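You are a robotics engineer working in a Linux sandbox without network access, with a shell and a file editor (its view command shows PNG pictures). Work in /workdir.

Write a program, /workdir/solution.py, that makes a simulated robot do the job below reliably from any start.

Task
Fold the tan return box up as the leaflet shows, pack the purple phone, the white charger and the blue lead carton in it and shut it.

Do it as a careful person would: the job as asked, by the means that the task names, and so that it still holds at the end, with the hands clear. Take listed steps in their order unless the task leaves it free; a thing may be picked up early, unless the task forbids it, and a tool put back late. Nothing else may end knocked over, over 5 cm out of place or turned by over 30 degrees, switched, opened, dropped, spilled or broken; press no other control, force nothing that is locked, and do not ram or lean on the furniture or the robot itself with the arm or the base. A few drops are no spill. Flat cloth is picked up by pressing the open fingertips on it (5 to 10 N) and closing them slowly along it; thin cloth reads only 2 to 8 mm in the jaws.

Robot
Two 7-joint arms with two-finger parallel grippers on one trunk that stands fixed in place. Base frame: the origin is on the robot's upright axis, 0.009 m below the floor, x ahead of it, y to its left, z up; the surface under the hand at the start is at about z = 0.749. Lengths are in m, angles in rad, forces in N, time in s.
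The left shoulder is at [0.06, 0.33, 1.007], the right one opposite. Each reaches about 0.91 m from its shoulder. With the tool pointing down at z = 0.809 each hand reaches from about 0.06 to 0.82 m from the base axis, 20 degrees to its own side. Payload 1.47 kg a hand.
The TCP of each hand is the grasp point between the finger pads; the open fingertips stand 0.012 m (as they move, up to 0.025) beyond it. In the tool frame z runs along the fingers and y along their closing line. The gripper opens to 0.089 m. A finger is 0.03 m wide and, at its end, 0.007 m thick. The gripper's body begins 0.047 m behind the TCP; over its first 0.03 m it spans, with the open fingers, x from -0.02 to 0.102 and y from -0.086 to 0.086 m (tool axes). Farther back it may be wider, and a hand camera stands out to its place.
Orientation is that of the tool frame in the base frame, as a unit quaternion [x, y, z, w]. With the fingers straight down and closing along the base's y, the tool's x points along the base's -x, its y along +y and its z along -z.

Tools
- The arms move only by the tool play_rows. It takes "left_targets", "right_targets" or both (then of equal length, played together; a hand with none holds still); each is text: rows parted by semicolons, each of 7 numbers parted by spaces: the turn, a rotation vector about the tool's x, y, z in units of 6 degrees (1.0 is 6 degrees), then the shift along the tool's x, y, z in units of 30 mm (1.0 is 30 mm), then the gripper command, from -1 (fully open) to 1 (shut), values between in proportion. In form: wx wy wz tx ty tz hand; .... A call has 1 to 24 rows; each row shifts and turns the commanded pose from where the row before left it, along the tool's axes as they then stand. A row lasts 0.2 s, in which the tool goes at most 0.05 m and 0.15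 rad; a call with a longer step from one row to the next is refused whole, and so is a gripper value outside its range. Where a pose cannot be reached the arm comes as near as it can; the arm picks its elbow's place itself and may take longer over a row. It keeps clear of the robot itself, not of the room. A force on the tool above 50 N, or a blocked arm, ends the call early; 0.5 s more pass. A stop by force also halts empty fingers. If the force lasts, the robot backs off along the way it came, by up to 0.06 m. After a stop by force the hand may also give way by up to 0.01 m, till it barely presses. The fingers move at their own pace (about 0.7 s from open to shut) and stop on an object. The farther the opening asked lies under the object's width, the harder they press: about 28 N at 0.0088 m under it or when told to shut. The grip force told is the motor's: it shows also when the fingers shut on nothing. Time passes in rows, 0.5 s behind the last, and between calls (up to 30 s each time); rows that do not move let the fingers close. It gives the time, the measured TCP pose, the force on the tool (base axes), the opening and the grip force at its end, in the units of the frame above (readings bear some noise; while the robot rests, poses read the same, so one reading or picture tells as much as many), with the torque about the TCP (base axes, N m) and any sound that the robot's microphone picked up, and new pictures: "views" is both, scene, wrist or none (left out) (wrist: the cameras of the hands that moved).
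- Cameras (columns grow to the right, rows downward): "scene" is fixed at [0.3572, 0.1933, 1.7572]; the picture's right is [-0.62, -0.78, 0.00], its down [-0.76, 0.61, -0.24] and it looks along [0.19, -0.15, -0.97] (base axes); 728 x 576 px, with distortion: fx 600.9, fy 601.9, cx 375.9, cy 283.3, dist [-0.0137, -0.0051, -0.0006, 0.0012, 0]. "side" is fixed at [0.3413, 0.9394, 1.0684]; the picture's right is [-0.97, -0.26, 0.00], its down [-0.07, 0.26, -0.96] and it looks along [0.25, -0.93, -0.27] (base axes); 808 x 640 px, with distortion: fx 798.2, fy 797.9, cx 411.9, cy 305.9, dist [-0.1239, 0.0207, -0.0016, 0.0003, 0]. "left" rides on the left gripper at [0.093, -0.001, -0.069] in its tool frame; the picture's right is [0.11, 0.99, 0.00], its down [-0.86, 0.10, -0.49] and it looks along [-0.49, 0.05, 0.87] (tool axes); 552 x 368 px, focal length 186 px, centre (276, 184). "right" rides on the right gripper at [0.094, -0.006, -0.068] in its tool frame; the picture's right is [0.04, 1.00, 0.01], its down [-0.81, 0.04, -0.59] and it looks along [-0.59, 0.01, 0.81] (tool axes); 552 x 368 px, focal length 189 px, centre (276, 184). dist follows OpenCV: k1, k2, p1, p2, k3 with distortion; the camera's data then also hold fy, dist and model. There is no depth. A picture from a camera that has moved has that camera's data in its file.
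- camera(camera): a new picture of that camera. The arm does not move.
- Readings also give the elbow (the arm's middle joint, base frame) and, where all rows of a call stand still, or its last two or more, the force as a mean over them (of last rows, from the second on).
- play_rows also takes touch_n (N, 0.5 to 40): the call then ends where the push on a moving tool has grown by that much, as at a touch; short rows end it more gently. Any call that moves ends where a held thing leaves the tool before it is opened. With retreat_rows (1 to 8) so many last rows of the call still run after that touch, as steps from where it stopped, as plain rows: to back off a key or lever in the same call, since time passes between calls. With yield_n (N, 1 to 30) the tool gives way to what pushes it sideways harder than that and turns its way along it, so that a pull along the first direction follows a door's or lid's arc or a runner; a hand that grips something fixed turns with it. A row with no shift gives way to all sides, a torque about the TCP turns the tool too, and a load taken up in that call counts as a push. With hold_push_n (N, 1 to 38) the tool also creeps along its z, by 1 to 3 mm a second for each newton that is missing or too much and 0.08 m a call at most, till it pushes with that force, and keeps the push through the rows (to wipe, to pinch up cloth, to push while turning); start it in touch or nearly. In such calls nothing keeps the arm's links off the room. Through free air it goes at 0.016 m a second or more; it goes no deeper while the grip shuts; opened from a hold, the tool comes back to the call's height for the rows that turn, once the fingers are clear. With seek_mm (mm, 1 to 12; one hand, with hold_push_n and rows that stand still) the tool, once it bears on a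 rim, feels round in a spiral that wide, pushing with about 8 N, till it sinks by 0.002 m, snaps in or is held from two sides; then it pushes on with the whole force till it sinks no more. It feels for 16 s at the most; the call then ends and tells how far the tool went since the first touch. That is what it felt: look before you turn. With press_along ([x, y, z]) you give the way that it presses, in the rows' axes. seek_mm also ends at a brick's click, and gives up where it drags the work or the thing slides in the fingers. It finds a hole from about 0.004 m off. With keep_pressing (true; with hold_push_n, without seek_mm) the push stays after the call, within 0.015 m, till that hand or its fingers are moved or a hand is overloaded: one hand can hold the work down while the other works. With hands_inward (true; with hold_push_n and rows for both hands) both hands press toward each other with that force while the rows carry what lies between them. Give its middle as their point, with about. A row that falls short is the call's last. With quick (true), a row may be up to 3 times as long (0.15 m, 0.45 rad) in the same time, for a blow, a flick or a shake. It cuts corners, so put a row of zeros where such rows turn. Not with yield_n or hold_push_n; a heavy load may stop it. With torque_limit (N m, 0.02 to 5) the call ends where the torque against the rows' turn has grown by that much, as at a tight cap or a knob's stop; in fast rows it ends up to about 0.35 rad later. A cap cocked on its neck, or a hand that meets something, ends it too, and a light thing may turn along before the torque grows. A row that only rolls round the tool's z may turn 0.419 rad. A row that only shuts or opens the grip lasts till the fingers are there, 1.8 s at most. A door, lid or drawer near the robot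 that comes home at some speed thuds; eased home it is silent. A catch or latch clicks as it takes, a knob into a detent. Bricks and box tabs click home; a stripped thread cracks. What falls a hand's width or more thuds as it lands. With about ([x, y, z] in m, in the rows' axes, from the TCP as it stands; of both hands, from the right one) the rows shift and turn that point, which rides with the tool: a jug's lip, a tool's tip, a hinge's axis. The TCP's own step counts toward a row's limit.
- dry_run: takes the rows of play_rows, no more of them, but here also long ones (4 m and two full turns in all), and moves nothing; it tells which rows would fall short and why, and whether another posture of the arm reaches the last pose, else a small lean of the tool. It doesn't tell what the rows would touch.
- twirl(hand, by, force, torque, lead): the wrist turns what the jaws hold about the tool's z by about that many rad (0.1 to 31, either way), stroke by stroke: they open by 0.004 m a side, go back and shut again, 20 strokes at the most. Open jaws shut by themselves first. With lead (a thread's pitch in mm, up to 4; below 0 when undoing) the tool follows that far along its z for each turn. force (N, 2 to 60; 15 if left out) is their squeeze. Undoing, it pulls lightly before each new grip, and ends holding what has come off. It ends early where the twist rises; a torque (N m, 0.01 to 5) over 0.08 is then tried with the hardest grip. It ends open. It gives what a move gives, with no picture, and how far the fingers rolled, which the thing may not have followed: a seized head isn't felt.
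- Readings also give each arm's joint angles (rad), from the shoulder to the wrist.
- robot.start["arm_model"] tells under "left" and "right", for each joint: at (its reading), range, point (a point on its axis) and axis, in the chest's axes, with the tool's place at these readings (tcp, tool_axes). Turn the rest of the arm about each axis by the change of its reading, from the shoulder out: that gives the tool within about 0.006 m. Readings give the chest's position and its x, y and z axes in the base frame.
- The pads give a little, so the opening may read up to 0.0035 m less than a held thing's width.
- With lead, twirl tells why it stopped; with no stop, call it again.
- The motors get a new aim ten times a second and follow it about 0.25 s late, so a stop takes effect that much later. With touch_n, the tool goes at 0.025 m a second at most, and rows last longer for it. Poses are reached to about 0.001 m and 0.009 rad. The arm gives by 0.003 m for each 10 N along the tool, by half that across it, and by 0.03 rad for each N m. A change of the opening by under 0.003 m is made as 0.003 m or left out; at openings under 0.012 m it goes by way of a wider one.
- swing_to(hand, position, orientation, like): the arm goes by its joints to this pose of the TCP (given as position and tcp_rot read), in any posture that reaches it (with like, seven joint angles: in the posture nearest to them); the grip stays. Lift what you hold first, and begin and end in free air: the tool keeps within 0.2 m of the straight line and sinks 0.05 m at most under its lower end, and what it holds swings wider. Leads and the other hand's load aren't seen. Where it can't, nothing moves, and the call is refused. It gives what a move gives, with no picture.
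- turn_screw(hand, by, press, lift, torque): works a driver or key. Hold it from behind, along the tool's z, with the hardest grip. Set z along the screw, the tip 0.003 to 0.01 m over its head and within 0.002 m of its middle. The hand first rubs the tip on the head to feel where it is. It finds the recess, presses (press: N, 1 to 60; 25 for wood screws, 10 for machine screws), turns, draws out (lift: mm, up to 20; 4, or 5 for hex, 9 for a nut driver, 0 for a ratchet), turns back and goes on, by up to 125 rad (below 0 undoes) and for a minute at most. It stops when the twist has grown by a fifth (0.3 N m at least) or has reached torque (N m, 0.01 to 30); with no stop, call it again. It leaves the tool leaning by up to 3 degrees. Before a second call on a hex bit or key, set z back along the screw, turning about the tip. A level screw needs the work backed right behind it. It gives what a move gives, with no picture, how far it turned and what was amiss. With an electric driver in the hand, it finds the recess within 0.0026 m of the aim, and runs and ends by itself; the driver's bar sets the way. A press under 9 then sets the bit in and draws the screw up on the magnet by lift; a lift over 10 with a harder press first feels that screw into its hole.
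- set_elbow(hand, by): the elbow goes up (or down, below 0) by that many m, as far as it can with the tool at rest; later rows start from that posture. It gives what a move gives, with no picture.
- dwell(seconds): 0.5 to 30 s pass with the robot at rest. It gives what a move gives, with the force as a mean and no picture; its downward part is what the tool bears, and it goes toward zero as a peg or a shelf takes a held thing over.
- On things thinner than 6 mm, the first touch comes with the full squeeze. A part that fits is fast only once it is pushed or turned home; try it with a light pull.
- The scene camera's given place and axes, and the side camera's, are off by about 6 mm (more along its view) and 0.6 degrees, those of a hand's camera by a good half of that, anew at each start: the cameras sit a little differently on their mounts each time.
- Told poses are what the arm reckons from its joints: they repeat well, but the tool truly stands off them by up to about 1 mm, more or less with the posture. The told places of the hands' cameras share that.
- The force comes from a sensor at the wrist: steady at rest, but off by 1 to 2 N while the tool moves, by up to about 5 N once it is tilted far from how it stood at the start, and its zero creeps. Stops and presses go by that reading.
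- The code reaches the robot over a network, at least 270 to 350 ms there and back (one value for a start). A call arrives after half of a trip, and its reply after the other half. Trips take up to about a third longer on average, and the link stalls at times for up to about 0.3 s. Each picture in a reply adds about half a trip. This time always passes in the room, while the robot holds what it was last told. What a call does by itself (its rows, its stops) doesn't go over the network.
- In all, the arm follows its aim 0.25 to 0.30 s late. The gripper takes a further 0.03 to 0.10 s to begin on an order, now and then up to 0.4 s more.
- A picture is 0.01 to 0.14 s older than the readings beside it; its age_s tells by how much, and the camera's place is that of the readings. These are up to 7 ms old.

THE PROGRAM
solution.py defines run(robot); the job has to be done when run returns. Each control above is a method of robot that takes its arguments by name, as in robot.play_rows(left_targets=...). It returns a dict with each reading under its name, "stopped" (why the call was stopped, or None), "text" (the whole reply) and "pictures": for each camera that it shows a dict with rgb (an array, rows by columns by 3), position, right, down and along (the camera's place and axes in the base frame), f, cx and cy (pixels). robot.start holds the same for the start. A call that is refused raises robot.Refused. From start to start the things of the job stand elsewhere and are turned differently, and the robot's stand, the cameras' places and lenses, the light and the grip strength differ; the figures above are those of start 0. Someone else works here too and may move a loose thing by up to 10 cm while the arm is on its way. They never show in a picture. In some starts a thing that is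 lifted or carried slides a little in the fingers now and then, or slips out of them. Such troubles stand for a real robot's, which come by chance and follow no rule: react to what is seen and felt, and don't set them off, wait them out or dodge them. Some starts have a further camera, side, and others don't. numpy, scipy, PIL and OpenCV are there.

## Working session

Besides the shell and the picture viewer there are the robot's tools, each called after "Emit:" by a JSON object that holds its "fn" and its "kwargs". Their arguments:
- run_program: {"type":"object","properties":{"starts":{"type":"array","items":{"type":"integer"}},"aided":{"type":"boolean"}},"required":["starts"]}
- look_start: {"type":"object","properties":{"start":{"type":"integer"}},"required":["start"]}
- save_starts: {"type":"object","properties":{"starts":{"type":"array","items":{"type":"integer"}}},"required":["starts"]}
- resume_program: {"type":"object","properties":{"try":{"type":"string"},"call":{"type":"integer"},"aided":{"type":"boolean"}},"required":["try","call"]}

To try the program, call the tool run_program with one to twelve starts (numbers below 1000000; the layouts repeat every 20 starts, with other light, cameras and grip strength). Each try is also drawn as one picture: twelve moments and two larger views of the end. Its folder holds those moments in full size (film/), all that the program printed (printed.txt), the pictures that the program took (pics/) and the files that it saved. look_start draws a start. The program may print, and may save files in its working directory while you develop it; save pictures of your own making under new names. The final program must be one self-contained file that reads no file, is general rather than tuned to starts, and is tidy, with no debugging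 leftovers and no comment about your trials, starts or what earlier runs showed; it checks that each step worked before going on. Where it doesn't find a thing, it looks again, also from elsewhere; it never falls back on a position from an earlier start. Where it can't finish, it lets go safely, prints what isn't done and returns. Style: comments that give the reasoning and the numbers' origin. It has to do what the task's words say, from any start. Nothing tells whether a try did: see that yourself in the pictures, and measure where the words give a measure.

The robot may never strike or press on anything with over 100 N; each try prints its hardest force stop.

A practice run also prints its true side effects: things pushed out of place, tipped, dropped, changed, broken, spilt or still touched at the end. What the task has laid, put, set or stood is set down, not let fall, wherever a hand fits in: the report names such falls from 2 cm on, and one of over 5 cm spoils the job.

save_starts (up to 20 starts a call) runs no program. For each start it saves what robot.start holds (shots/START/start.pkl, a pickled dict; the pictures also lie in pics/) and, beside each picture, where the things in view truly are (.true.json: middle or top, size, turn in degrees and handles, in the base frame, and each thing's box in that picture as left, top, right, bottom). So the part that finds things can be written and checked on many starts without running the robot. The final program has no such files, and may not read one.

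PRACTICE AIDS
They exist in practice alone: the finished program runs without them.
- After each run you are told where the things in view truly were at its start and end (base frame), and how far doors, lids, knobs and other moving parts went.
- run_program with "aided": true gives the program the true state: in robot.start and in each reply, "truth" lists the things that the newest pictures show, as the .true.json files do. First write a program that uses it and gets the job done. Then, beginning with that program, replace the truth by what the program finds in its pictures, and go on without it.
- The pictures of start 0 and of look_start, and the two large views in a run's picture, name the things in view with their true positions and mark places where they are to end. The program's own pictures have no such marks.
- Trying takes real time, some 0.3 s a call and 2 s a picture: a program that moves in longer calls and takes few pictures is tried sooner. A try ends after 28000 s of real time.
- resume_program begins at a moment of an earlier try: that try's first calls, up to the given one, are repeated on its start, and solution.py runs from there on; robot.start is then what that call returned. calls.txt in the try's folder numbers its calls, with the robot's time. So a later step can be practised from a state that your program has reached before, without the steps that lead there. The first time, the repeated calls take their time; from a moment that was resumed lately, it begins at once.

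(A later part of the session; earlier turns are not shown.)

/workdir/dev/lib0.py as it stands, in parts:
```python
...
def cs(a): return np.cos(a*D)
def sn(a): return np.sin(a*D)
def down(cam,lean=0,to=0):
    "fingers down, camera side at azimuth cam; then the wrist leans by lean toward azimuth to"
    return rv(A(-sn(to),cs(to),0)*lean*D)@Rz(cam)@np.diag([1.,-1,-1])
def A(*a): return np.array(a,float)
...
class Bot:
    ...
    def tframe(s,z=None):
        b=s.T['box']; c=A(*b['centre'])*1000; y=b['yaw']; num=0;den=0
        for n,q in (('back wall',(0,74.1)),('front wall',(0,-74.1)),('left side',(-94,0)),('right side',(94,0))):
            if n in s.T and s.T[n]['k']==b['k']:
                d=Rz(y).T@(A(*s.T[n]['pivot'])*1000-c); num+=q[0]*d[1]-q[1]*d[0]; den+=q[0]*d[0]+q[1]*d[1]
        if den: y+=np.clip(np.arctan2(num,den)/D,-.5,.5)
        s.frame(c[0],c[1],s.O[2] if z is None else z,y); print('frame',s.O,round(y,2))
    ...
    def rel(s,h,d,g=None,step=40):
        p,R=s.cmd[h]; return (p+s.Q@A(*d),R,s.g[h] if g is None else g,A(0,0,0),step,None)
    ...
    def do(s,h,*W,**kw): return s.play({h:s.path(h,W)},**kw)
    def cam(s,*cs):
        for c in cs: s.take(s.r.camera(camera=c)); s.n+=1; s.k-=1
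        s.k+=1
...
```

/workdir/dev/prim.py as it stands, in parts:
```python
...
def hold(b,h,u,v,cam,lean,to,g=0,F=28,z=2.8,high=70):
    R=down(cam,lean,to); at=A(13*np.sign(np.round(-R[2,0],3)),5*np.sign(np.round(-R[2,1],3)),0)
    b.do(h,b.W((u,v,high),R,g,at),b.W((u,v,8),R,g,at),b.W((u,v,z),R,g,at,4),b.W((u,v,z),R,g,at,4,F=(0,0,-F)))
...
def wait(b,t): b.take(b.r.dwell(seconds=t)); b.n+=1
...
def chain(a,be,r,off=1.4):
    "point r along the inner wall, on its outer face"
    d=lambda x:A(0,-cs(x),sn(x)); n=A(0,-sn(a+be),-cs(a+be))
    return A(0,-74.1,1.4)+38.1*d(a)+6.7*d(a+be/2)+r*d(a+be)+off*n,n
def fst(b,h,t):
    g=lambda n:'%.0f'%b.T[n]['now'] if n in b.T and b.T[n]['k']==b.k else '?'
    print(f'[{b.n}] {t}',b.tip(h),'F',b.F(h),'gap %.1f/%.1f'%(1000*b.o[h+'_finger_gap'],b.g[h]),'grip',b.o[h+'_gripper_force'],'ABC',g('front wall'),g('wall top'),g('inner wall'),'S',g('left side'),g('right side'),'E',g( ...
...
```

```bash
cd /workdir && cat dev/prim.py && cat dev/e2.py && ls dev runs && cat v p
```

```text
Z=A(0,0,1)
def hold(b,h,u,v,cam,lean,to,g=0,F=28,z=2.8,high=70):
    R=down(cam,lean,to); at=A(13*np.sign(np.round(-R[2,0],3)),5*np.sign(np.round(-R[2,1],3)),0)
    b.do(h,b.W((u,v,high),R,g,at),b.W((u,v,8),R,g,at),b.W((u,v,z),R,g,at,4),b.W((u,v,z),R,g,at,4,F=(0,0,-F)))
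def unhold(b,h,high=70):
    p,R=b.pose(h); b.do(h,(p,R,b.g[h],A(0,0,0),6,None),(p+6*Z,R,b.g[h],A(0,0,0),6,None),(p+high*Z,R,b.g[h],A(0,0,0),40,None))
class Pinch:
    "one finger presses d inside the hinge, the other takes the panel's edge round"
    def __init__(s,b,h,hinge,out,L,cam,d=35,P=18,top=20,z=0,name=None):
        s.__dict__.update(locals()); s.e=A(cs(out),sn(out),0); s.C=A(*hinge,z+4.3)-s.e*(d+5)
        s.sg=np.sign(down(cam)[:,1]@s.e)
    def up(s,a,l):
        "how far up the pad the edge is, and the gap"
        X=A(s.L*cs(a)+1.4*sn(a)+s.d+5,s.L*sn(a)-1.4*cs(a)-2.9); g=X@A(cs(l),sn(l))-5
        if a>90+l: g=((s.d+5)*sn(a)+2.9*cs(a)+1.4-1.5*cs(a-l))/sn(a-l)-5
        return X@A(-sn(l),cs(l))+1.5,g
    def geo(s,a,k=0):
        ls=np.arange(-6,s.top+.01,.05); l=ls[np.argmin([abs(s.up(a,l)[0]-k) for l in ls])] if a<90 else s.top
        return l,s.up(a,l)[1]
    def W(s,l,g,P=None,under=0,up=0,step=40,side=0):
        P=s.P if P is None else P
        w=s.b.W(s.C+up*Z,down(s.cam,-l,s.out),g,(0,-s.sg*(g/2+5),-1.5),step,F=-P*Z+s.e*side); return w[:2]+(g-under,)+w[3:]
    def grip(s,g): return s.b.rel(s.h,(0,0,0),g)
    def land(s,high=70,clear=4,bias=.3):
        l,g=s.geo(0); g+=clear; l-=bias; b=s.b
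        w=s.W(l,g,0,step=3); mid=w[0]+w[1]@(A(0,0,reach(g))-w[3]); spread=s.P*(g/2-9.2)/(reach(g)+29.4)/6
        b.do(s.h,s.W(l,g,0,up=high),s.W(l,g,0,up=6),w,(mid,w[1],g,A(0,0,reach(g)),3,-9*Z))
    def st(s,t):
        b=s.b;h=s.h;T=b.T; ax=np.cross(Z,s.e)
        print(f'[{b.n}] {t}',b.tip(h),'F',b.F(h),'gap %.1f/%.1f'%(1000*b.o[h+'_finger_gap'],b.g[h]),'Tq %.2f'%(-ax@b.Q.T@A(*b.o[h+'_wrist_torque'])),'grip',b.o[h+'_gripper_force'],s.name,T[s.name]['now'] if s.name in T and T[s.name]['k']==b.k else '?',b.Q.T@(A(*T['box']['centre'])*1000-b.O),T['box']['yaw'])
class Arc:
    "the inner pad of one finger takes a raised edge round"
    def __init__(s,b,h,hinge,out,L,cam,T=4.5,N=6,g=44,lean=8,name=None):
        s.__dict__.update(locals()); s.e=A(cs(out),sn(out),0); s.hinge=A(*hinge,1.4)
        s.at=A(0,g/2*np.sign(down(cam)[:,1]@s.e),0)
    st=Pinch.st
    def P(s,a,step=8,T=None,N=None):
        rad=s.e*cs(a)+Z*sn(a); tan=-s.e*sn(a)+Z*cs(a); R=down(s.cam,np.interp(a,[50,110],[s.lean,0]),s.out)
        N=np.interp(a,[25,55],[s.N,0]) if N is None else N; T=s.T if T is None else T
        k=np.interp(a,[40,80],[s.k,8])
        p=s.hinge+s.L*rad-1.4*tan+k*(R[:,2] if a<85 else -rad)
        return s.b.W(p,R,s.g,s.at,step,F=-N*rad+T*tan)
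    def approach(s,a0,high=70):
        b=s.b; p=s.hinge*A(1,1,0)+s.e*(s.L+6); R=down(s.cam,s.lean,s.out); W=lambda p,st,F=None:b.W(p,R,s.g,s.at,st,F); s.k=min(8,s.L*sn(a0)-1)
        return [W(p+high*Z,40),W(p+8*Z,40),W(p+1*Z,4),s.P(a0,3,T=0)]

def wait(b,t): b.take(b.r.dwell(seconds=t)); b.n+=1
def fold(b,h,name,hinge,out,L,cam,to,T=4.5):
    f=Pinch(b,h,hinge,out,L,cam,name=name); f.land(); l0,g0=f.geo(0); un=6
    at=lambda a,k,g:(lambda l,gg:f.W(l,gg,under=gg-g))(*f.geo(a,k))
    b.do(h,f.grip(g0-un)); f.st('shut')
    b.do(h,*[at(a,0,g0-un-3.5*(a>10)) for a in (2,6,11,16,21,26,31,31,31,31,31,31,31,31)]); f.st('31')
    b.do(h,at(22,0,g0-un-3.5),at(15,0,g0-un),f.W(2,g0+8,0),f.W(0,g0+8,0,up=6)); f.st('off')
    f=Arc(b,h,hinge,out,L,cam,name=name,T=T)
    b.do(h,*f.approach(10)[1:],*[f.P(a) for a in np.linspace(15,to,14)]); wait(b,3); f.st('over')
    b.do(h,*[f.P(a,T=0) for a in np.linspace(to,75,7)]); b.do(h,b.rel(h,(0,0,45))); f.st('free')
def ear(b,h,su,sv,cam,to=155,z=17,r=33):
    R=down(cam); piv=A(su*97,sv*70.8,z)
    def P(a,off=0,up=0,step=10):
        d=A(-su*sn(a),sv*cs(a),0); n=A(su*cs(a),sv*sn(a),0)
        return b.W(piv+r*d+n*(1.4+off)+A(su*6.5*np.clip((90-a)/20,-1,1),sv*14,0)+up*Z,R,0,step=step)
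    name={1:'right',-1:'left'}[su]+{1:' back',-1:' front'}[sv]+' ear'
    b.do(h,P(0,14,45,40),P(0,14,0,20),*[P(a) for a in np.linspace(0,to,9)]); wait(b,3); print(name,b.T.get(name,{}).get('now'),b.F(h))
    b.do(h,P(120),P(90,3),P(90,3,45,20)); print('   free',b.T.get(name,{}).get('now'))
def chain(a,be,r,off=1.4):
    "point r along the inner wall, on its outer face"
    d=lambda x:A(0,-cs(x),sn(x)); n=A(0,-sn(a+be),-cs(a+be))
    return A(0,-74.1,1.4)+38.1*d(a)+6.7*d(a+be/2)+r*d(a+be)+off*n,n
def fst(b,h,t):
    g=lambda n:'%.0f'%b.T[n]['now'] if n in b.T and b.T[n]['k']==b.k else '?'
    print(f'[{b.n}] {t}',b.tip(h),'F',b.F(h),'gap %.1f/%.1f'%(1000*b.o[h+'_finger_gap'],b.g[h]),'grip',b.o[h+'_gripper_force'],'ABC',g('front wall'),g('wall top'),g('inner wall'),'S',g('left side'),g('right side'),'E',g('left front ear'),g('right front ear'),(b.Q.T@(A(*b.T['box']['centre'])*1000-b.O))[:2],b.T['box']['yaw'])
def front1(b,h,cam):
    st=lambda t:fst(b,h,t)
    pinch(b,h,(0,-115.5),-90,39.7,cam,20,st=st,strokes=2); sg=np.sign(-down(cam)[1,1]); e=A(0,-1,0)
    def W(p,lean,g,step=10,F=None): return b.W(p,down(cam,lean,-90),g,(0,sg*g/2,0),step,F)
    o=[W((0,-162,8),7,44),W((0,-162,.8),7,44,4),W((0,-154,.8),7,44,3)]
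    for a,be,k,lean,g,N in ((2,18,5,8,44,3),(10,26,5,12,44,3),(25,28,6,15,44,2),(40,28,6,15,44,1),(55,28,7,15,34,0),(70,28,8,12,24,0)):
        p,n=chain(a,be,36.3); o.append(W(p+k*down(cam,lean,-90)[:,2],lean,g,F=-2.5*n-N*e))
    b.do(h,*o); st('70'); assert b.T['front wall']['now']>30
    o=[]
    for a,be in ((82,28),(90,30),(90,50),(90,70),(90,90),(90,105),(90,120),(90,132)):
        p,n=chain(a,be,28); o.append(W(p,5,24,F=-n*(2.5 if be<40 else 6) if be<100 else -8*Z))
        if be in(30,90,132): b.do(h,*o); o=[]; st(be)
    b.cam('right'); wait(b,3); st('held')
    b.do(h,*[W(chain(a,be,28,3)[0],5,24) for a,be in ((90,110),(85,85),(70,70),(50,65),(42,60))]); st('free')
def front2(b,h,cam):
    st=lambda t:fst(b,h,t); sg=np.sign(-down(cam)[1,1])
    def W(p,lean,g,step=10,F=None): return b.W(p,down(cam,lean,-90),g,(0,sg*g/2,0),step,F)
    wall=lambda a,r:A(0,-74.1,1.4)+r*A(0,-cs(a),sn(a))+1.4*A(0,-sn(a),-cs(a))
    b.do(h,W((0,-115,85),20,70,30),W((0,-115,45),44,70,20),W(wall(35,32),44,70),*[W(wall(a,32),44,70,F=5*A(0,sn(a),cs(a))) for a in (55,70,89)]); st('wall'); b.cam('right')
    F=A(0,6,0)
    b.do(h,*[W(wall(89,32),44,g,F=F) for g in (61,52,43,34,34)]); st('34')
    b.do(h,W(wall(89,32),8,34,F=F)); st('upright'); b.cam('right')
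    for z,g in ((23,28),(18,22),(15,16),(14,10)):
        b.do(h,W((0,-75.5,z),4 if g>20 else 0,g,3,F=F*(g>20))); st(g)
    b.do(h,b.rel(h,(0,0,0),0)); st('shut'); b.cam('right')


def pinch(b,h,hinge,out,L,cam,rise=19,P=26,st=print,strokes=1):
    e=A(cs(out),sn(out),0); sg=np.sign(down(cam)[:,1]@e)
    def W(z,g,under=0,P=P,up=0,back=0,step=40,both=False,N=0):
        a=np.arcsin((z+k0)/L)/D
        E=A(*hinge,z)+e*(L*cs(a)+1.4*sn(a)+back); l=np.arcsin((z-2.8)/(g+5))/D-.3*(z==0); R=down(cam,-l,out)
        y=0 if both else -(g/2+5)
        w=b.W(E+R[:,1]*sg*(y-g/2)+up*Z,R,g,(0,sg*y,0),step,F=-P*Z-N*e); return w[:2]+(g-under,)+w[3:]
    for i in range(strokes):
        k0=3.5*i
        b.do(h,*[W(0,80,0,0,70,4)][i:],W(0,80,0,0,6,4),W(0,80,0,0,0,4,3),W(0,80,0,10,0,4,3,True))
        b.do(h,b.rel(h,(0,0,0),70)); st('shut')
        o=[W(1.2,76.5,6.5)]+[W(rise*f,73-3.3*k,6.3,N=3) for k,f in enumerate((.25,.55,.8,1))]
        b.do(h,*o); st('top'); wait(b,3); st('held')
        if b.o[h+'_gripper_force']<8: raise RuntimeError('lost')
        b.do(h,W(rise*.65,65,5,20),W(rise*.4,67,3,10),W(5,76,0,0,0,4),W(0,80,0,0,8,5)); st('off')
def run(robot):
    b=Bot(robot); b.cam('side','scene'); b.tframe(749); W=b.W
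    hold(b,'left',0,50,360,35,90,F=36); b.st('hold')
    front1(b,'right',0); b.cam('side'); front2(b,'right',0)
    b.do('right',b.rel('right',(0,0,0),30),b.rel('right',(0,0,60),30)); fst(b,'right','free'); b.cam('side')
dev:
a.png
b.png
blank.png
common.py
comp.py
e1.py
e2.py
e3.py
geo.py
lib0.py
m.py
prim.py
rect.py
top.py
z.py

runs:
002_start0
003_start0
004_start0
005_start0
006_start0
007_start0
008_start1
009_start0
010_start0
011_start0
012_start0
013_start0
014_start0
015_start0
016_start0
017_start0
018_start0
019_start0
020_start0
021_start0
#!/usr/bin/env python3
"v run pattern [cols] [scale] [x0 y0 x1 y1]"
import sys,glob,cv2,numpy as np,re
a=sys.argv
d=sorted(glob.glob('/workdir/runs/*/'))[-1] if a[1]=='-' else glob.glob(f'/workdir/runs/{int(a[1]):03d}_*/')[0]
f=[x for x in sorted(glob.glob(d+'pics/*.png')+glob.glob(d+'*.png')+glob.glob(d+'film/*.png')) if re.search(a[2],x[len(d):]) and '/000_' not in x]
cols=int(a[3]) if len(a)>3 else 3; sc=float(a[4]) if len(a)>4 else 1
ims=[]
for x in f:
    im=cv2.imread(x)
    if len(a)>5: x0,y0,x1,y1=map(int,a[5:9]); im=im[y0:y1,x0:x1]
    im=(255*(im/255.)**.75).astype(np.uint8)
    im=cv2.resize(im,None,fx=sc,fy=sc,interpolation=cv2.INTER_CUBIC if sc>1 else cv2.INTER_AREA); cv2.putText(im,x.split('/')[-1][:-4],(3,14),0,.5,(0,255,0),1); ims.append(im)
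h=max(i.shape[0] for i in ims); w=max(i.shape[1] for i in ims); cols=min(cols,len(ims))
o=np.zeros((h*-(-len(ims)//cols),w*cols,3),np.uint8)
for k,i in enumerate(ims): o[k//cols*h:k//cols*h+i.shape[0],k%cols*w:k%cols*w+i.shape[1]]=i
cv2.imwrite('/workdir/dev/a.png',o); print(len(f),o.shape)
#!/bin/bash
cd /workdir; d=$(ls -d runs/*/ | tail -${1:-1} | head -1); echo $d; cut -c1-220 ${d}printed.txt | grep -v '^ *$'
```

View /workdir/start0/pics/000_scene.png

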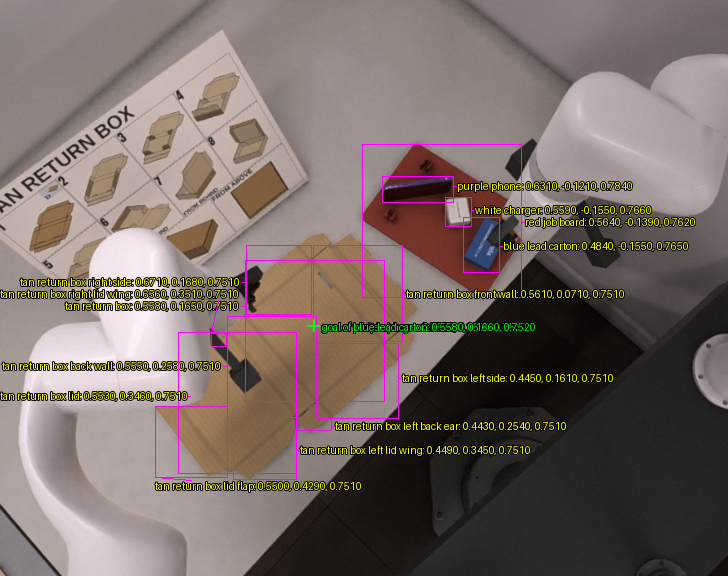

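View /workdir/dev/blank.png

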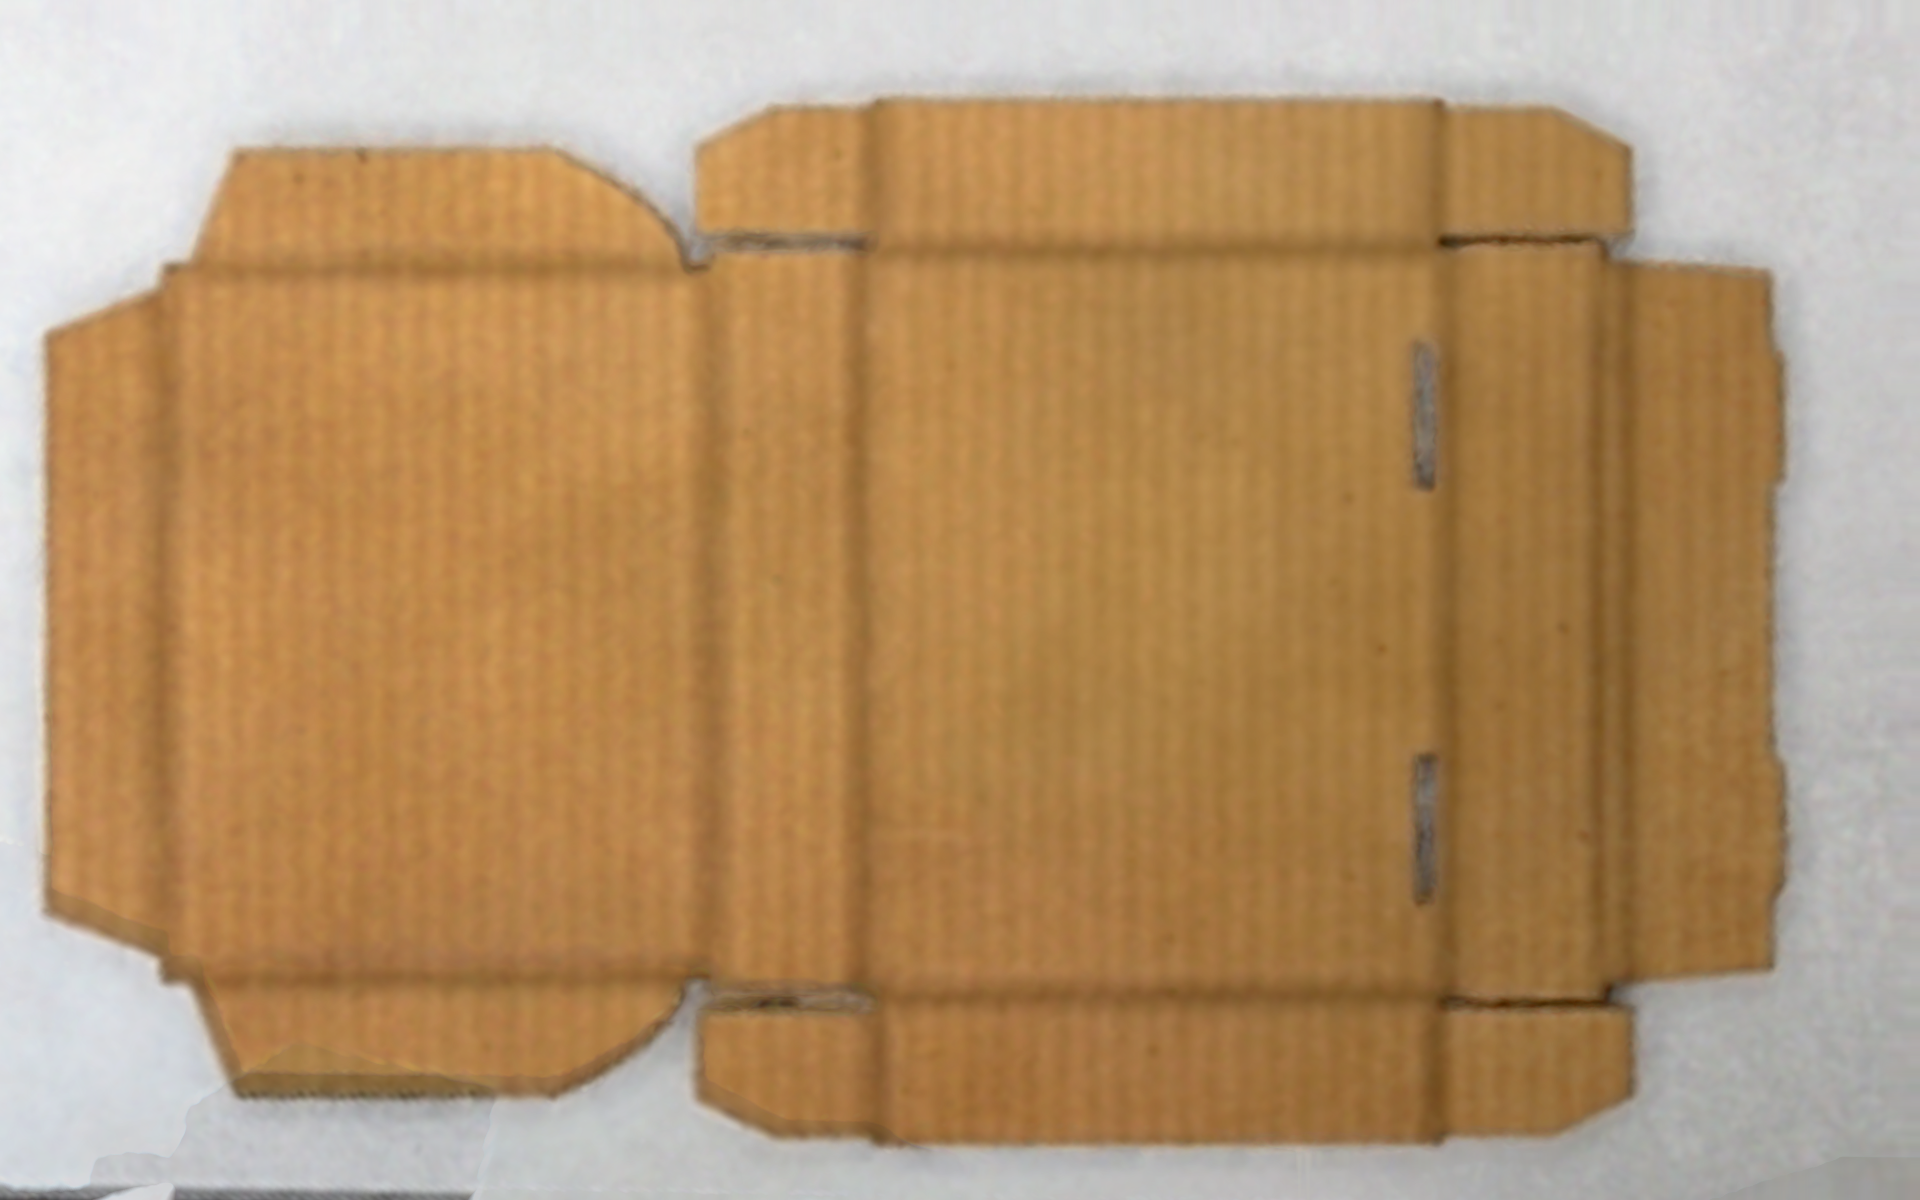

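```bash
cd /workdir && ./p && ./p 2 && ls runs/021_start0 runs/021_start0/pics && cat shots/0/pics/000_scene.true.json | head -c 6000
```

```text
runs/021_start0/
frame [557. 165. 749.] 1.19
[3] hold t=155.1 l:[-0.3 46.   3.5] F[-1.8  0.2 31.6] g0.0 r:[ -38.9 -141.1   73.6] F[-0.4  0.7  0.7] g0.0 LBE=86 LFE=86 LS=73 RBE=88 RFE=90 RS=71 | box [0. 0. 2.] 1.0 0 
[5] shut [  -0.3 -117.8    1.3] F [-1.7 -0.6 12.5] gap 72.9/70.0 grip 6.4 ABC 0 -0 0 S 73 71 E 86 90 [0. 0.] 1.0
[6] top [  -0.4 -119.    11.5] F [ 0.9 -1.8 24.7] gap 62.7/56.8 grip 16.6 ABC -0 15 14 S 73 71 E 86 90 [0. 0.] 1.0
[7] held [  -0.4 -119.4   11.2] F [ 1.6 -1.1 24.3] gap 62.4/56.8 grip 16.3 ABC -0 14 14 S 73 71 E 86 90 [0. 0.] 1.0
[8] off [  -0.3 -120.1   10. ] F [-0.3 -0.4 -0.1] gap 79.9/80.0 grip 0.1 ABC -0 0 -0 S 73 71 E 86 90 [0. 0.] 1.0
[10] shut [  -0.5 -118.4    1.3] F [-1.2  0.  12.9] gap 71.9/70.0 grip 5.9 ABC -0 0 0 S 73 71 E 86 90 [0. 0.] 1.0
[11] top [  -0.6 -119.2   11.5] F [-1.2 -5.  25.8] gap 62.4/56.8 grip 18.0 ABC -0 15 15 S 73 71 E 86 90 [0. 0.] 1.0
[12] held [  -0.7 -119.2   11.2] F [-1.1 -4.9 26. ] gap 62.4/56.8 grip 18.3 ABC -0 14 15 S 73 71 E 86 90 [0. 0.] 1.0
[13] off [   0.  -119.7   10.4] F [-0.5 -0.2  0.1] gap 79.9/80.0 grip 0.2 ABC 0 -1 1 S 73 71 E 86 90 [0. 0.] 1.0
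[14] 70 [  0.1 -68.8  76.3] F [-0.3 -0.1  0.7] gap 24.1/24.0 grip 0.0 ABC 1 1 4 S 73 71 E 86 90 [0. 0.] 1.0
Traceback (most recent call last):
  File "solution.py", line 240, in run
    front1(b,'right',0); b.cam('side'); front2(b,'right',0)
    ~~~~~~^^^^^^^^^^^^^
  File "solution.py", line 202, in front1
    b.do(h,*o); st('70'); assert b.T['front wall']['now']>30
                                 ^^^^^^^^^^^^^^^^^^^^^^^^^^^
AssertionError
runs/020_start0/
frame [557. 165. 749.] 1.19
[4] land [  -0.4 -121.9    1.4] F [-0.  -0.7  7.8] gap 77.2/76.0 grip 3.3 ABC 0 -0 0 S 73 71 E 86 90 [0. 0.] 1.0
[5] shut [  -0.2 -120.5    1.3] F [-1.  -0.3 11.4] gap 68.0/66.0 grip 4.6 ABC 0 -0 0 S 73 71 E 86 90 [0. 0.] 1.0
[6] 2 [  -0.3 -119.7    1.3] F [-0.2 -0.4 14.4] gap 69.3/66.0 grip 7.8 ABC -0 0 0 S 73 71 E 86 90 [0. 0.] 1.0
     Tq [0.55, -0.05, -0.04] lean 0.9
[7] 5 [  -0.2 -120.7    2.8] F [-1.1 -0.4 15.1] gap 66.7/62.5 grip 13.3 ABC -0 3 2 S 73 71 E 86 90 [0. 0.] 1.0
     Tq [0.58, -0.03, -0.04] lean -0.9
[8] 11 [  -0.3 -120.5    4.7] F [ 0.7  0.1 15. ] gap 66.3/62.5 grip 12.0 ABC -0 5 5 S 73 71 E 86 90 [0. 0.] 1.0
     Tq [0.61, -0.05, -0.03] lean -3.6
[9] 17 [  -0.2 -121.9    6.9] F [-0.5 -1.1 15.2] gap 62.7/59.0 grip 12.0 ABC -0 8 8 S 73 71 E 86 90 [0. 0.] 1.0
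     Tq [0.6, -0.04, -0.02] lean -7.5
[10] 22 [  -0.3 -121.4    8.2] F [ 0.1 -0.4 13.6] gap 62.0/59.0 grip 9.0 ABC -0 10 9 S 73 71 E 86 90 [0. 0.] 1.0
     Tq [0.56, -0.04, -0.05] lean -9.9
[11] 28 [  -0.3 -122.1   10.6] F [-0.7 -1.3 13.8] gap 58.7/55.5 grip 9.4 ABC -0 14 12 S 73 71 E 86 90 [0. 0.] 1.0
     Tq [0.53, -0.1, -0.03] lean -14.3
[12] 34 [  -0.1 -121.1   12. ] F [ 0.3 -1.8 12.8] gap 58.4/55.5 grip 8.7 ABC -0 16 14 S 73 71 E 86 90 [0. 0.] 1.0
     Tq [0.54, -0.03, 0.04] lean -17.2
runs/021_start0:
calls.txt
film
film.png
log.pkl
pics
printed.txt
solution.py

runs/021_start0/pics:
082_scene.json
082_scene.png
083_side.json
083_side.png
084_scene.json
084_scene.png
{"time_s": 0.0, "things": [{"name": "tan return box", "centre": [0.558, 0.165, 0.751], "size": [0.188, 0.148, 0.003], "yaw": 2.0, "tilt": 0, "foot_top_z": [0.749, 0.752], "box": [245, 260, 384, 401]}, {"name": "purple phone", "centre": [0.631, -0.121, 0.784], "size": [0.057, 0.122, 0.008], "yaw": 4.0, "tilt": 90, "foot_top_z": [0.755, 0.812], "box": [382, 176, 453, 202]}, {"name": "tan return box inside", "top": [0.558, 0.166, 0.752], "size": [0.161, 0.111], "yaw": 2.0}, {"name": "white charger", "centre": [0.559, -0.155, 0.766], "size": [0.046, 0.037, 0.022], "yaw": 148.0, "tilt": 0, "foot_top_z": [0.755, 0.777], "box": [445, 197, 471, 226]}, {"name": "blue lead carton", "centre": [0.484, -0.155, 0.765], "size": [0.082, 0.046, 0.019], "yaw": 112.0, "tilt": 0, "foot_top_z": [0.755, 0.774], "box": [463, 217, 499, 272]}, {"name": "tan return box back wall", "centre": [0.555, 0.258, 0.751], "moves": "turns", "axis": [1.0, 0.03, 0.0], "pivot": [0.556, 0.239, 0.751], "now": -0.0, "shut_open": [90.0, 0.0], "box": [227, 316, 316, 417]}, {"name": "tan return box right back ear", "centre": [0.668, 0.26, 0.751],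 "handles": [[0.664, 0.276, 0.751]], "moves": "turns", "axis": [1.0, 0.03, 0.0], "pivot": [0.67, 0.238, 0.751], "now": 0.0, "shut_open": [90.0, 0.0]}, {"name": "tan return box lid", "centre": [0.553, 0.346, 0.751], "moves": "turns", "axis": [1.0, 0.03, 0.0], "pivot": [0.555, 0.277, 0.751], "now": 0.0, "shut_open": [90.0, 0.0], "box": [178, 332, 296, 473]}, {"name": "tan return box right lid wing", "centre": [0.656, 0.351, 0.751], "handles": [[0.664, 0.359, 0.751]], "moves": "turns", "axis": [0.03, -1.0, 0.0], "pivot": [0.642, 0.348, 0.751], "now": 0.0, "shut_open": [90.0, 0.0], "box": [211, 333, 226, 346]}, {"name": "tan return box right side", "centre": [0.671, 0.168, 0.751], "moves": "turns", "axis": [0.03, -1.0, 0.0], "pivot": [0.652, 0.167, 0.751], "now": 0.0, "shut_open": [90.0, 0.0], "box": [246, 245, 311, 314]}, {"name": "tan return box left back ear", "centre": [0.443, 0.254, 0.751], "handles": [[0.45, 0.27, 0.751]], "moves": "turns", "axis": [1.0, 0.03, 0.0], "pivot": [0.442, 0.232, 0.751], "now": 0.0, "shut_open": [90.0, 0.0], "box": [297, 401, 331, 430]}, {"name": "red job board", "centre": [0.564, -0.139, 0.762], "size": [0.177, 0.256, 0.026], "yaw": -74.0, "tilt": 0, "foot_top_z": [0.749, 0.775], "box": [362, 144, 521, 297]}, {"name": "tan return box left lid wing", "centre": [0.449, 0.345, 0.751], "handles": [[0.441, 0.353, 0.751]], "moves": "turns", "axis": [-0.03, 1.0, 0.0], "pivot": [0.463, 0.343, 0.751], "now": 0.0, "shut_open": [90.0, 0.0], "box": [233, 417, 296, 479]}, {"name": "tan return box lid flap", "centre": [0.55, 0.429, 0.751], "handles": [[0.55, 0.437, 0.751]], "moves": "turns", "axis": [1.0, 0.03, 0.0], "pivot": [0.551, 0.415, 0.751], "now": 0.0, "shut_open": [90.0, 0.0], "box": [155, 406, 227, 477]}, {"name": "tan return box left side", "centre":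 [0.445, 0.161, 0.751], "moves": "turns", "axis": [-0.03, 1.0, 0.0], "pivot": [0.464, 0.162, 0.751], "now": 0.0, "shut_open": [90.0, 0.0], "box": [317, 343, 398, 418]}, {"name": "tan return box front wall", "centre": [0.561, 0.071, 0.751], "moves": "turns", "axis": [-1.0, -0.03, 0.0], "pivot": [0.56, 0.09, 0.751], "now": -0.0, "shut_open": [90.0, 0.0], "box": [313, 245, 402, 341]}]}
```

```bash
cd /workdir && ./v - 'pics.*side' 1 1.5 100 100 760 520
```

```text
1 (630, 990, 3)
```

View /workdir/dev/a.png

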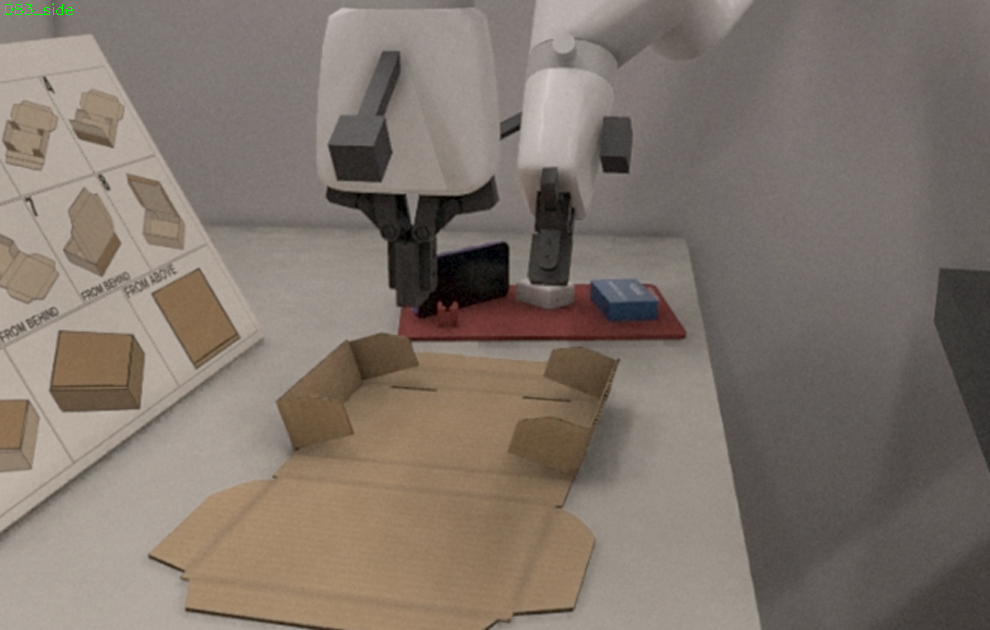

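```bash
cd /workdir && cat >> dev/prim.py <<'EOF'

def pinch2(b,h,hinge,out,L,cam,rise=19,P=26,st=print):
    e=A(cs(out),sn(out),0); sg=np.sign(down(cam)[:,1]@e)
    def W(z,g,under=0,P=P,up=0,back=0,step=40,both=False,N=0):
        a=np.arcsin(z/L)/D
        E=A(*hinge,z)+e*(L*cs(a)+1.4*sn(a)+back); l=np.arcsin((z-2.8)/(g+5))/D-.3*(z==0); R=down(cam,-l,out)
        y=0 if both else -(g/2+5)
        w=b.W(E+R[:,1]*sg*(y-g/2)+up*Z,R,g,(0,sg*y,0),step,F=-P*Z-N*e); return w[:2]+(g-under,)+w[3:]
    b.do(h,W(0,80,0,0,70,4),W(0,80,0,0,6,4),W(0,80,0,0,0,4,3),W(0,80,0,10,0,4,3,True))
    b.do(h,b.rel(h,(0,0,0),70)); st('shut')
    o=[W(1.2,76.5,6.5)]+[W(rise*f,73-3.3*k,6.3,N=3) for k,f in enumerate((.25,.55,.8,1))]
    b.do(h,*o); st('top')
def front0(b,h,cam):
    st=lambda t:fst(b,h,t)
    pinch2(b,h,(0,-115.5),-90,39.7,cam,18,st=st); sg=np.sign(-down(cam)[1,1]); e=A(0,-1,0)
    def W(p,lean,g,step=10,F=None): return b.W(p,down(cam,lean,-90),g,(0,sg*g/2,0),step,F)
    o=[]
    for a,be,lean,N in ((0,31,-11,8),(2,36,-7,8),(8,42,-3,7),(16,45,0,6),(28,45,0,6),(42,45,0,6)):
        p,n=chain(a,be,36.3); o.append(W(p,lean,56.8,F=N*A(0,cs(a),-sn(a))))
        if a in(0,2,16,42): b.do(h,*o); o=[]; st(a)
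    b.cam('right'); wait(b,2); st('held')
    b.do(h,W(chain(30,30,36.3,3)[0],0,56.8),W((0,-160,30),0,56.8)); st('free')
EOF
cat > dev/e2.py <<'EOF'
def run(robot):
    b=Bot(robot); b.cam('side'); b.tframe(749); W=b.W
    hold(b,'left',0,50,360,35,90,F=36); b.st('hold'); b.cam('right')
    front0(b,'right',0); b.cam('side')
EOF
cat dev/lib0.py dev/prim.py dev/e2.py > solution.py
```

```text
(no output)
```

Emit:
{"fn": "resume_program", "kwargs": {"try": "017_start0", "call": 57, "aided": true}}

```text
start 0: the program ran to its end; ended at 176 s after 15 calls; force stops 0; side effects: return box is still touched; picture: runs/022_start0/film.png
truly, at the start (base frame, m): tan return box middle [0.558, 0.165, 0.751], turned 2.0 degrees; purple phone middle [0.631, -0.121, 0.784], turned 4.0 degrees; tan return box inside top [0.558, 0.166, 0.752], turned 2.0 degrees; white charger middle [0.559, -0.155, 0.766], turned 148.0 degrees; blue lead carton middle [0.484, -0.155, 0.765], turned 112.0 degrees; tan return box back wall middle [0.555, 0.258, 0.751], turned to -0.0 degrees (shut 90.0, open 0.0); tan return box right back ear middle [0.668, 0.26, 0.751], turned to 0.0 degrees (shut 90.0, open 0.0); tan return box lid middle [0.553, 0.346, 0.751], turned to 0.0 degrees (shut 90.0, open 0.0); tan return box right lid wing middle [0.656, 0.351, 0.751], turned to 0.0 degrees (shut 90.0, open 0.0); tan return box right side middle [0.671, 0.168, 0.751], turned to 0.0 degrees (shut 90.0, open 0.0); tan return box left back ear middle [0.443, 0.254, 0.751], turned to 0.0 degrees (shut 90.0, open 0.0); red job board middle [0.564, -0.139, 0.762], turned -74.0 degrees; tan return box left lid wing middle [0.449, 0.345, 0.751], turned to 0.0 degrees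 (shut 90.0, open 0.0); tan return box lid flap middle [0.55, 0.429, 0.751], turned to 0.0 degrees (shut 90.0, open 0.0); tan return box left side middle [0.445, 0.161, 0.751], turned to 0.0 degrees (shut 90.0, open 0.0); tan return box front wall middle [0.561, 0.071, 0.751], turned to -0.0 degrees (shut 90.0, open 0.0)
truly, at the end (base frame, m): tan return box middle [0.557, 0.166, 0.751], turned 1.0 degrees; purple phone middle [0.631, -0.121, 0.784], turned 4.0 degrees; tan return box inside top [0.557, 0.168, 0.752], turned 1.0 degrees; white charger middle [0.559, -0.155, 0.766], turned 148.0 degrees; blue lead carton middle [0.484, -0.155, 0.765], turned 112.0 degrees; tan return box back wall middle [0.555, 0.259, 0.751], turned to 0.0 degrees (shut 90.0, open 0.0); tan return box inner wall middle [0.561, 0.028, 0.751], turned to 0.3 degrees (shut 90.0, open 0.0); tan return box wall top middle [0.56, 0.05, 0.751], turned to 0.1 degrees (shut 90.0, open 0.0); tan return box front wall middle [0.56, 0.073, 0.751], turned to 0.0 degrees (shut 90.0, open 0.0); tan return box left back ear middle [0.477, 0.236, 0.775], turned to 86.1 degrees (shut 90.0, open 0.0); tan return box right back ear middle [0.635, 0.239, 0.776], turned to 87.8 degrees (shut 90.0, open 0.0); tan return box left front ear middle [0.482, 0.092, 0.776], turned to 86.5 degrees (shut 90.0, open 0.0); tan return box right front ear middle [0.637, 0.097, 0.776], turned to 89.5 degrees (shut 90.0, open 0.0); tan return box left side middle [0.458, 0.164, 0.769], turned to 73.3 degrees (shut 90.0, open 0.0); tan return box right side middle [0.658, 0.168, 0.769], turned to 71.0 degrees (shut 90.0, open 0.0); tan return box lid middle [0.553, 0.347, 0.751], turned to -0.0 degrees (shut 90.0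, open 0.0)
truly, parts that move: tan return box back wall turns from 90 (shut) to 0 (open) degrees: -0 at the start, -0 to -0 on the way, 0 at the end; tan return box right back ear turns from 90 (shut) to 0 (open) degrees: 0 at the start, 0 to 87.9 on the way, 87.8 at the end; tan return box lid turns from 90 (shut) to 0 (open) degrees: 0 at the start, 0 to 0 on the way, -0 at the end; tan return box right lid wing turns from 90 (shut) to 0 (open) degrees: 0 at the start, 0 to 0 on the way, 0 at the end; tan return box right side turns from 90 (shut) to 0 (open) degrees: 0 at the start, 0 to 71 on the way, 71 at the end; tan return box left back ear turns from 90 (shut) to 0 (open) degrees: 0 at the start, 0 to 86.1 on the way, 86.1 at the end; tan return box left lid wing turns from 90 (shut) to 0 (open) degrees: 0 at the start, 0 to 0 on the way, 0 at the end; tan return box lid flap turns from 90 (shut) to 0 (open) degrees: 0 at the start, 0 to 0 on the way, 0 at the end
frame [557. 165. 749.] 1.19
[2] hold t=154.6 l:[-0.7 45.8  3.5] F[-1.2  0.3 31.5] g0.0 r:[ -38.9 -141.2   73.6] F[-0.3  0.7  0.6] g0.0 LBE=86 LFE=86 LS=73 RBE=88 RFE=90 RS=71 | box [0. 0. 2.] 1.0 0 
[5] shut [   0.2 -119.     1.3] F [-1.9 -1.6 13.1] gap 72.9/70.0 grip 6.1 ABC 0 -0 0 S 73 71 E 86 90 [0. 0.] 1.0
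[6] top [   0.2 -120.2   10.5] F [ 1.5 -2.1 24.2] gap 62.0/56.8 grip 16.0 ABC -0 13 13 S 73 71 E 86 90 [0. 0.] 1.0
   stopped: stopped in row 3 (right hand): the held thing left the tool; the commanded pose is now the measured one
[8] 0 [  -0.8 -117.4   16.2] F [-0.1 -0.8 -0.4] gap 56.1/56.8 grip 0.1 ABC 0 0 0 S 73 71 E 86 90 [0. 1.] 1.0
[9] 2 [  -1.5 -114.8   23.1] F [-0.3 -0.3 -0.1] gap 56.1/56.8 grip 0.0 ABC 0 0 0 S 73 71 E 86 90 [0. 1.] 1.0
[10] 16 [  -1.4 -102.4   46.8] F [-0.  -0.5  0. ] gap 56.1/56.8 grip 0.0 ABC 0 0 0 S 73 71 E 86 90 [0. 1.] 1.0
[11] 42 [ -2.  -77.8  65.4] F [-0.2 -0.6  0. ] gap 56.1/56.8 grip 0.0 ABC 0 0 0 S 73 71 E 86 90 [0. 1.] 1.0
[13] held [ -1.9 -78.   65.8] F [-0.3 -0.3  0. ] gap 56.1/56.8 grip 0.1 ABC 0 0 0 S 73 71 E 86 90 [0. 1.] 1.0
[14] free [   0.3 -132.5   29.1] F [-0.3 -0.3  0.3] gap 56.1/56.8 grip 0.1 ABC 0 0 0 S 73 71 E 86 90 [0. 1.] 1.0
```

```bash
cd /workdir && python3 - <<'EOF'
s=open('dev/prim.py').read()
s=s[:s.index('def pinch2')]
s+='''def pinch2(b,h,hinge,out,L,cam,to=55,P=26,st=print,g0=87):
    e=A(cs(out),sn(out),0); sg=np.sign(down(cam)[:,1]@e)
    def W(a,g,under=0,P=P,up=0,back=0,step=40,both=False,N=0):
        z=L*sn(a)
        E=A(*hinge,z)+e*(L*cs(a)+1.4*sn(a)+back); l=np.arcsin((z-2.8)/(g+5))/D-.3*(z==0); R=down(cam,-l,out)
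        y=0 if both else -(g/2+5)
        w=b.W(E+R[:,1]*sg*(y-g/2)+up*Z,R,g,(0,sg*y,0),step,F=-P*Z-N*e); return w[:2]+(g-under,)+w[3:]
    b.do(h,W(0,g0,0,0,70,4),W(0,g0,0,0,6,4),W(0,g0,0,0,0,4,3),W(0,g0,0,10,0,4,3,True))
    b.do(h,b.rel(h,(0,0,0),g0-10)); st('shut')
    o=[W(1.7,g0-3.5,6.5)]
    for a,k in ((7,1),(15,2),(22,2),(28,3),(34,3),(40,4),(45,5),(50,5),(55,6)):
        o.append(W(a,g0-4-3.1*k,6,N=3))
        if a>25: b.do(h,*o); o=[]; st(a)
    wait(b,3); st('held')
    b.do(h,W(40,g0-4-3.1*4,6),W(28,g0-4-3.1*3,4,20),W(18,g0-4-3.1*2,2,10),W(10,g0-2,0,0,0,4),W(0,g0,0,0,8,5)); st('off')
'''
open('dev/prim.py','w').write(s)
EOF
cat > dev/e2.py <<'EOF'
def run(robot):
    b=Bot(robot); b.cam('side'); b.tframe(749); W=b.W
    hold(b,'left',0,50,360,35,90,F=36); b.st('hold'); b.cam('right')
    pinch2(b,'right',(0,-115.5),-90,39.7,0,st=lambda t:fst(b,'right',t)); b.cam('side')
EOF
cat dev/lib0.py dev/prim.py dev/e2.py > solution.py
```

```text
(no output)
```

Emit:
{"fn": "resume_program", "kwargs": {"try": "017_start0", "call": 57, "aided": true}}

```text
start 0: the program ran to its end; ended at 178 s after 16 calls; force stops 0; side effects: return box is still touched; picture: runs/023_start0/film.png
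truly, at the start (base frame, m): tan return box middle [0.558, 0.165, 0.751], turned 2.0 degrees; purple phone middle [0.631, -0.121, 0.784], turned 4.0 degrees; tan return box inside top [0.558, 0.166, 0.752], turned 2.0 degrees; white charger middle [0.559, -0.155, 0.766], turned 148.0 degrees; blue lead carton middle [0.484, -0.155, 0.765], turned 112.0 degrees; tan return box back wall middle [0.555, 0.258, 0.751], turned to -0.0 degrees (shut 90.0, open 0.0); tan return box right back ear middle [0.668, 0.26, 0.751], turned to 0.0 degrees (shut 90.0, open 0.0); tan return box lid middle [0.553, 0.346, 0.751], turned to 0.0 degrees (shut 90.0, open 0.0); tan return box right lid wing middle [0.656, 0.351, 0.751], turned to 0.0 degrees (shut 90.0, open 0.0); tan return box right side middle [0.671, 0.168, 0.751], turned to 0.0 degrees (shut 90.0, open 0.0); tan return box left back ear middle [0.443, 0.254, 0.751], turned to 0.0 degrees (shut 90.0, open 0.0); red job board middle [0.564, -0.139, 0.762], turned -74.0 degrees; tan return box left lid wing middle [0.449, 0.345, 0.751], turned to 0.0 degrees (shut 90.0, open 0.0); tan return box lid flap middle [0.55, 0.429, 0.751], turned to 0.0 degrees (shut 90.0, open 0.0); tan return box left side middle [0.445, 0.161, 0.751], turned to 0.0 degrees (shut 90.0, open 0.0); tan return box front wall middle [0.561, 0.071, 0.751], turned to -0.0 degrees (shut 90.0, open 0.0)
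truly, at the end (base frame, m): tan return box middle [0.557, 0.166, 0.751], turned 1.0 degrees; purple phone middle [0.631, -0.121, 0.784], turned 4.0 degrees; tan return box inside top [0.557, 0.168, 0.752], turned 1.0 degrees; white charger middle [0.559, -0.155, 0.766], turned 148.0 degrees; blue lead carton middle [0.484, -0.155, 0.765], turned 112.0 degrees; tan return box wall top middle [0.56, 0.05, 0.751], turned to 4.6 degrees (shut 90.0, open 0.0); tan return box inner wall middle [0.561, 0.029, 0.754], turned to 3.6 degrees (shut 90.0, open 0.0); tan return box front wall middle [0.56, 0.073, 0.751], turned to -0.0 degrees (shut 90.0, open 0.0); tan return box back wall middle [0.555, 0.259, 0.751], turned to 0.0 degrees (shut 90.0, open 0.0); tan return box left back ear middle [0.477, 0.236, 0.775], turned to 86.1 degrees (shut 90.0, open 0.0); tan return box right back ear middle [0.635, 0.239, 0.776], turned to 87.9 degrees (shut 90.0, open 0.0); tan return box left front ear middle [0.482, 0.092, 0.776], turned to 86.5 degrees (shut 90.0, open 0.0); tan return box right front ear middle [0.637, 0.097, 0.776], turned to 89.5 degrees (shut 90.0, open 0.0); tan return box left side middle [0.458, 0.163, 0.769], turned to 73.3 degrees (shut 90.0, open 0.0); tan return box right side middle [0.658, 0.168, 0.769], turned to 71.0 degrees (shut 90.0, open 0.0); tan return box lid middle [0.553, 0.347, 0.751], turned to -0.0 degrees (shut 90.0, open 0.0)
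truly, parts that move: tan return box back wall turns from 90 (shut) to 0 (open) degrees: -0 at the start, -0 to -0 on the way, 0 at the end; tan return box right back ear turns from 90 (shut) to 0 (open) degrees: 0 at the start, 0 to 87.9 on the way, 87.9 at the end; tan return box lid turns from 90 (shut) to 0 (open) degrees: 0 at the start, 0 to 0 on the way, -0 at the end; tan return box right lid wing turns from 90 (shut) to 0 (open) degrees: 0 at the start, 0 to 0 on the way, 0 at the end; tan return box right side turns from 90 (shut) to 0 (open) degrees: 0 at the start, 0 to 71 on the way, 71 at the end; tan return box left back ear turns from 90 (shut) to 0 (open) degrees: 0 at the start, 0 to 86.1 on the way, 86.1 at the end; tan return box left lid wing turns from 90 (shut) to 0 (open) degrees: 0 at the start, 0 to 0 on the way, 0 at the end; tan return box lid flap turns from 90 (shut) to 0 (open) degrees: 0 at the start, 0 to 0 on the way, 0 at the end
frame [557. 165. 749.] 1.19
[2] hold t=154.6 l:[-0.7 45.8  3.5] F[-1.2  0.3 31.5] g0.0 r:[ -38.9 -141.2   73.6] F[-0.3  0.7  0.6] g0.0 LBE=86 LFE=86 LS=73 RBE=88 RFE=90 RS=71 | box [0. 0. 2.] 1.0 0 
[5] shut [  -0.4 -115.5    1.3] F [-1.3 -1.5 12. ] gap 79.9/77.0 grip 6.8 ABC 0 -0 0 S 73 71 E 86 90 [0. 0.] 1.0
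[6] 28 [  -0.6 -114.5   10.5] F [ 2.  -0.3 22.9] gap 73.9/67.7 grip 16.2 ABC 2 11 11 S 73 71 E 86 90 [0. 0.] 1.0
[7] 34 [  -0.6 -113.3   12.1] F [-0.3 -2.8 23.1] gap 75.9/67.7 grip 18.8 ABC 3 13 12 S 73 71 E 86 90 [0. 0.] 1.0
[8] 40 [  -0.7 -112.1   14.3] F [-0.8 -1.7 23.7] gap 71.3/64.6 grip 17.1 ABC -0 21 18 S 73 71 E 86 90 [0. 0.] 1.0
[9] 45 [  -0.7 -125.1    1.7] F [ 3.6 -9.6  8. ] gap 65.7/61.5 grip 7.5 ABC -0 9 9 S 73 71 E 86 90 [0. 0.] 1.0
   stopped: stopped in row 1 (right hand): the held thing left the tool; the commanded pose is now the measured one
   stopped: stopped in row 1 (right hand): the held thing left the tool; the commanded pose is now the measured one
[12] 50 [  -6.5 -112.6   -0.4] F [-1.2  1.9  3.6] gap 63.7/61.5 grip 1.3 ABC -0 7 6 S 73 71 E 86 90 [0. 1.] 1.0
[13] 55 [  -6.1 -113.6   -0.1] F [-1.2  0.7  3.5] gap 60.7/58.4 grip 0.2 ABC -0 7 6 S 73 71 E 86 90 [0. 1.] 1.0
[14] held [  -6.1 -113.7   -0. ] F [-1.2  0.9  3.3] gap 60.7/58.4 grip 0.3 ABC -0 7 6 S 73 71 E 86 90 [0. 1.] 1.0
[15] off [  -0.6 -116.3    7.8] F [-0.6  0.   0. ] gap 84.8/87.0 grip 0.0 ABC -0 5 4 S 73 71 E 86 90 [0. 1.] 1.0
```

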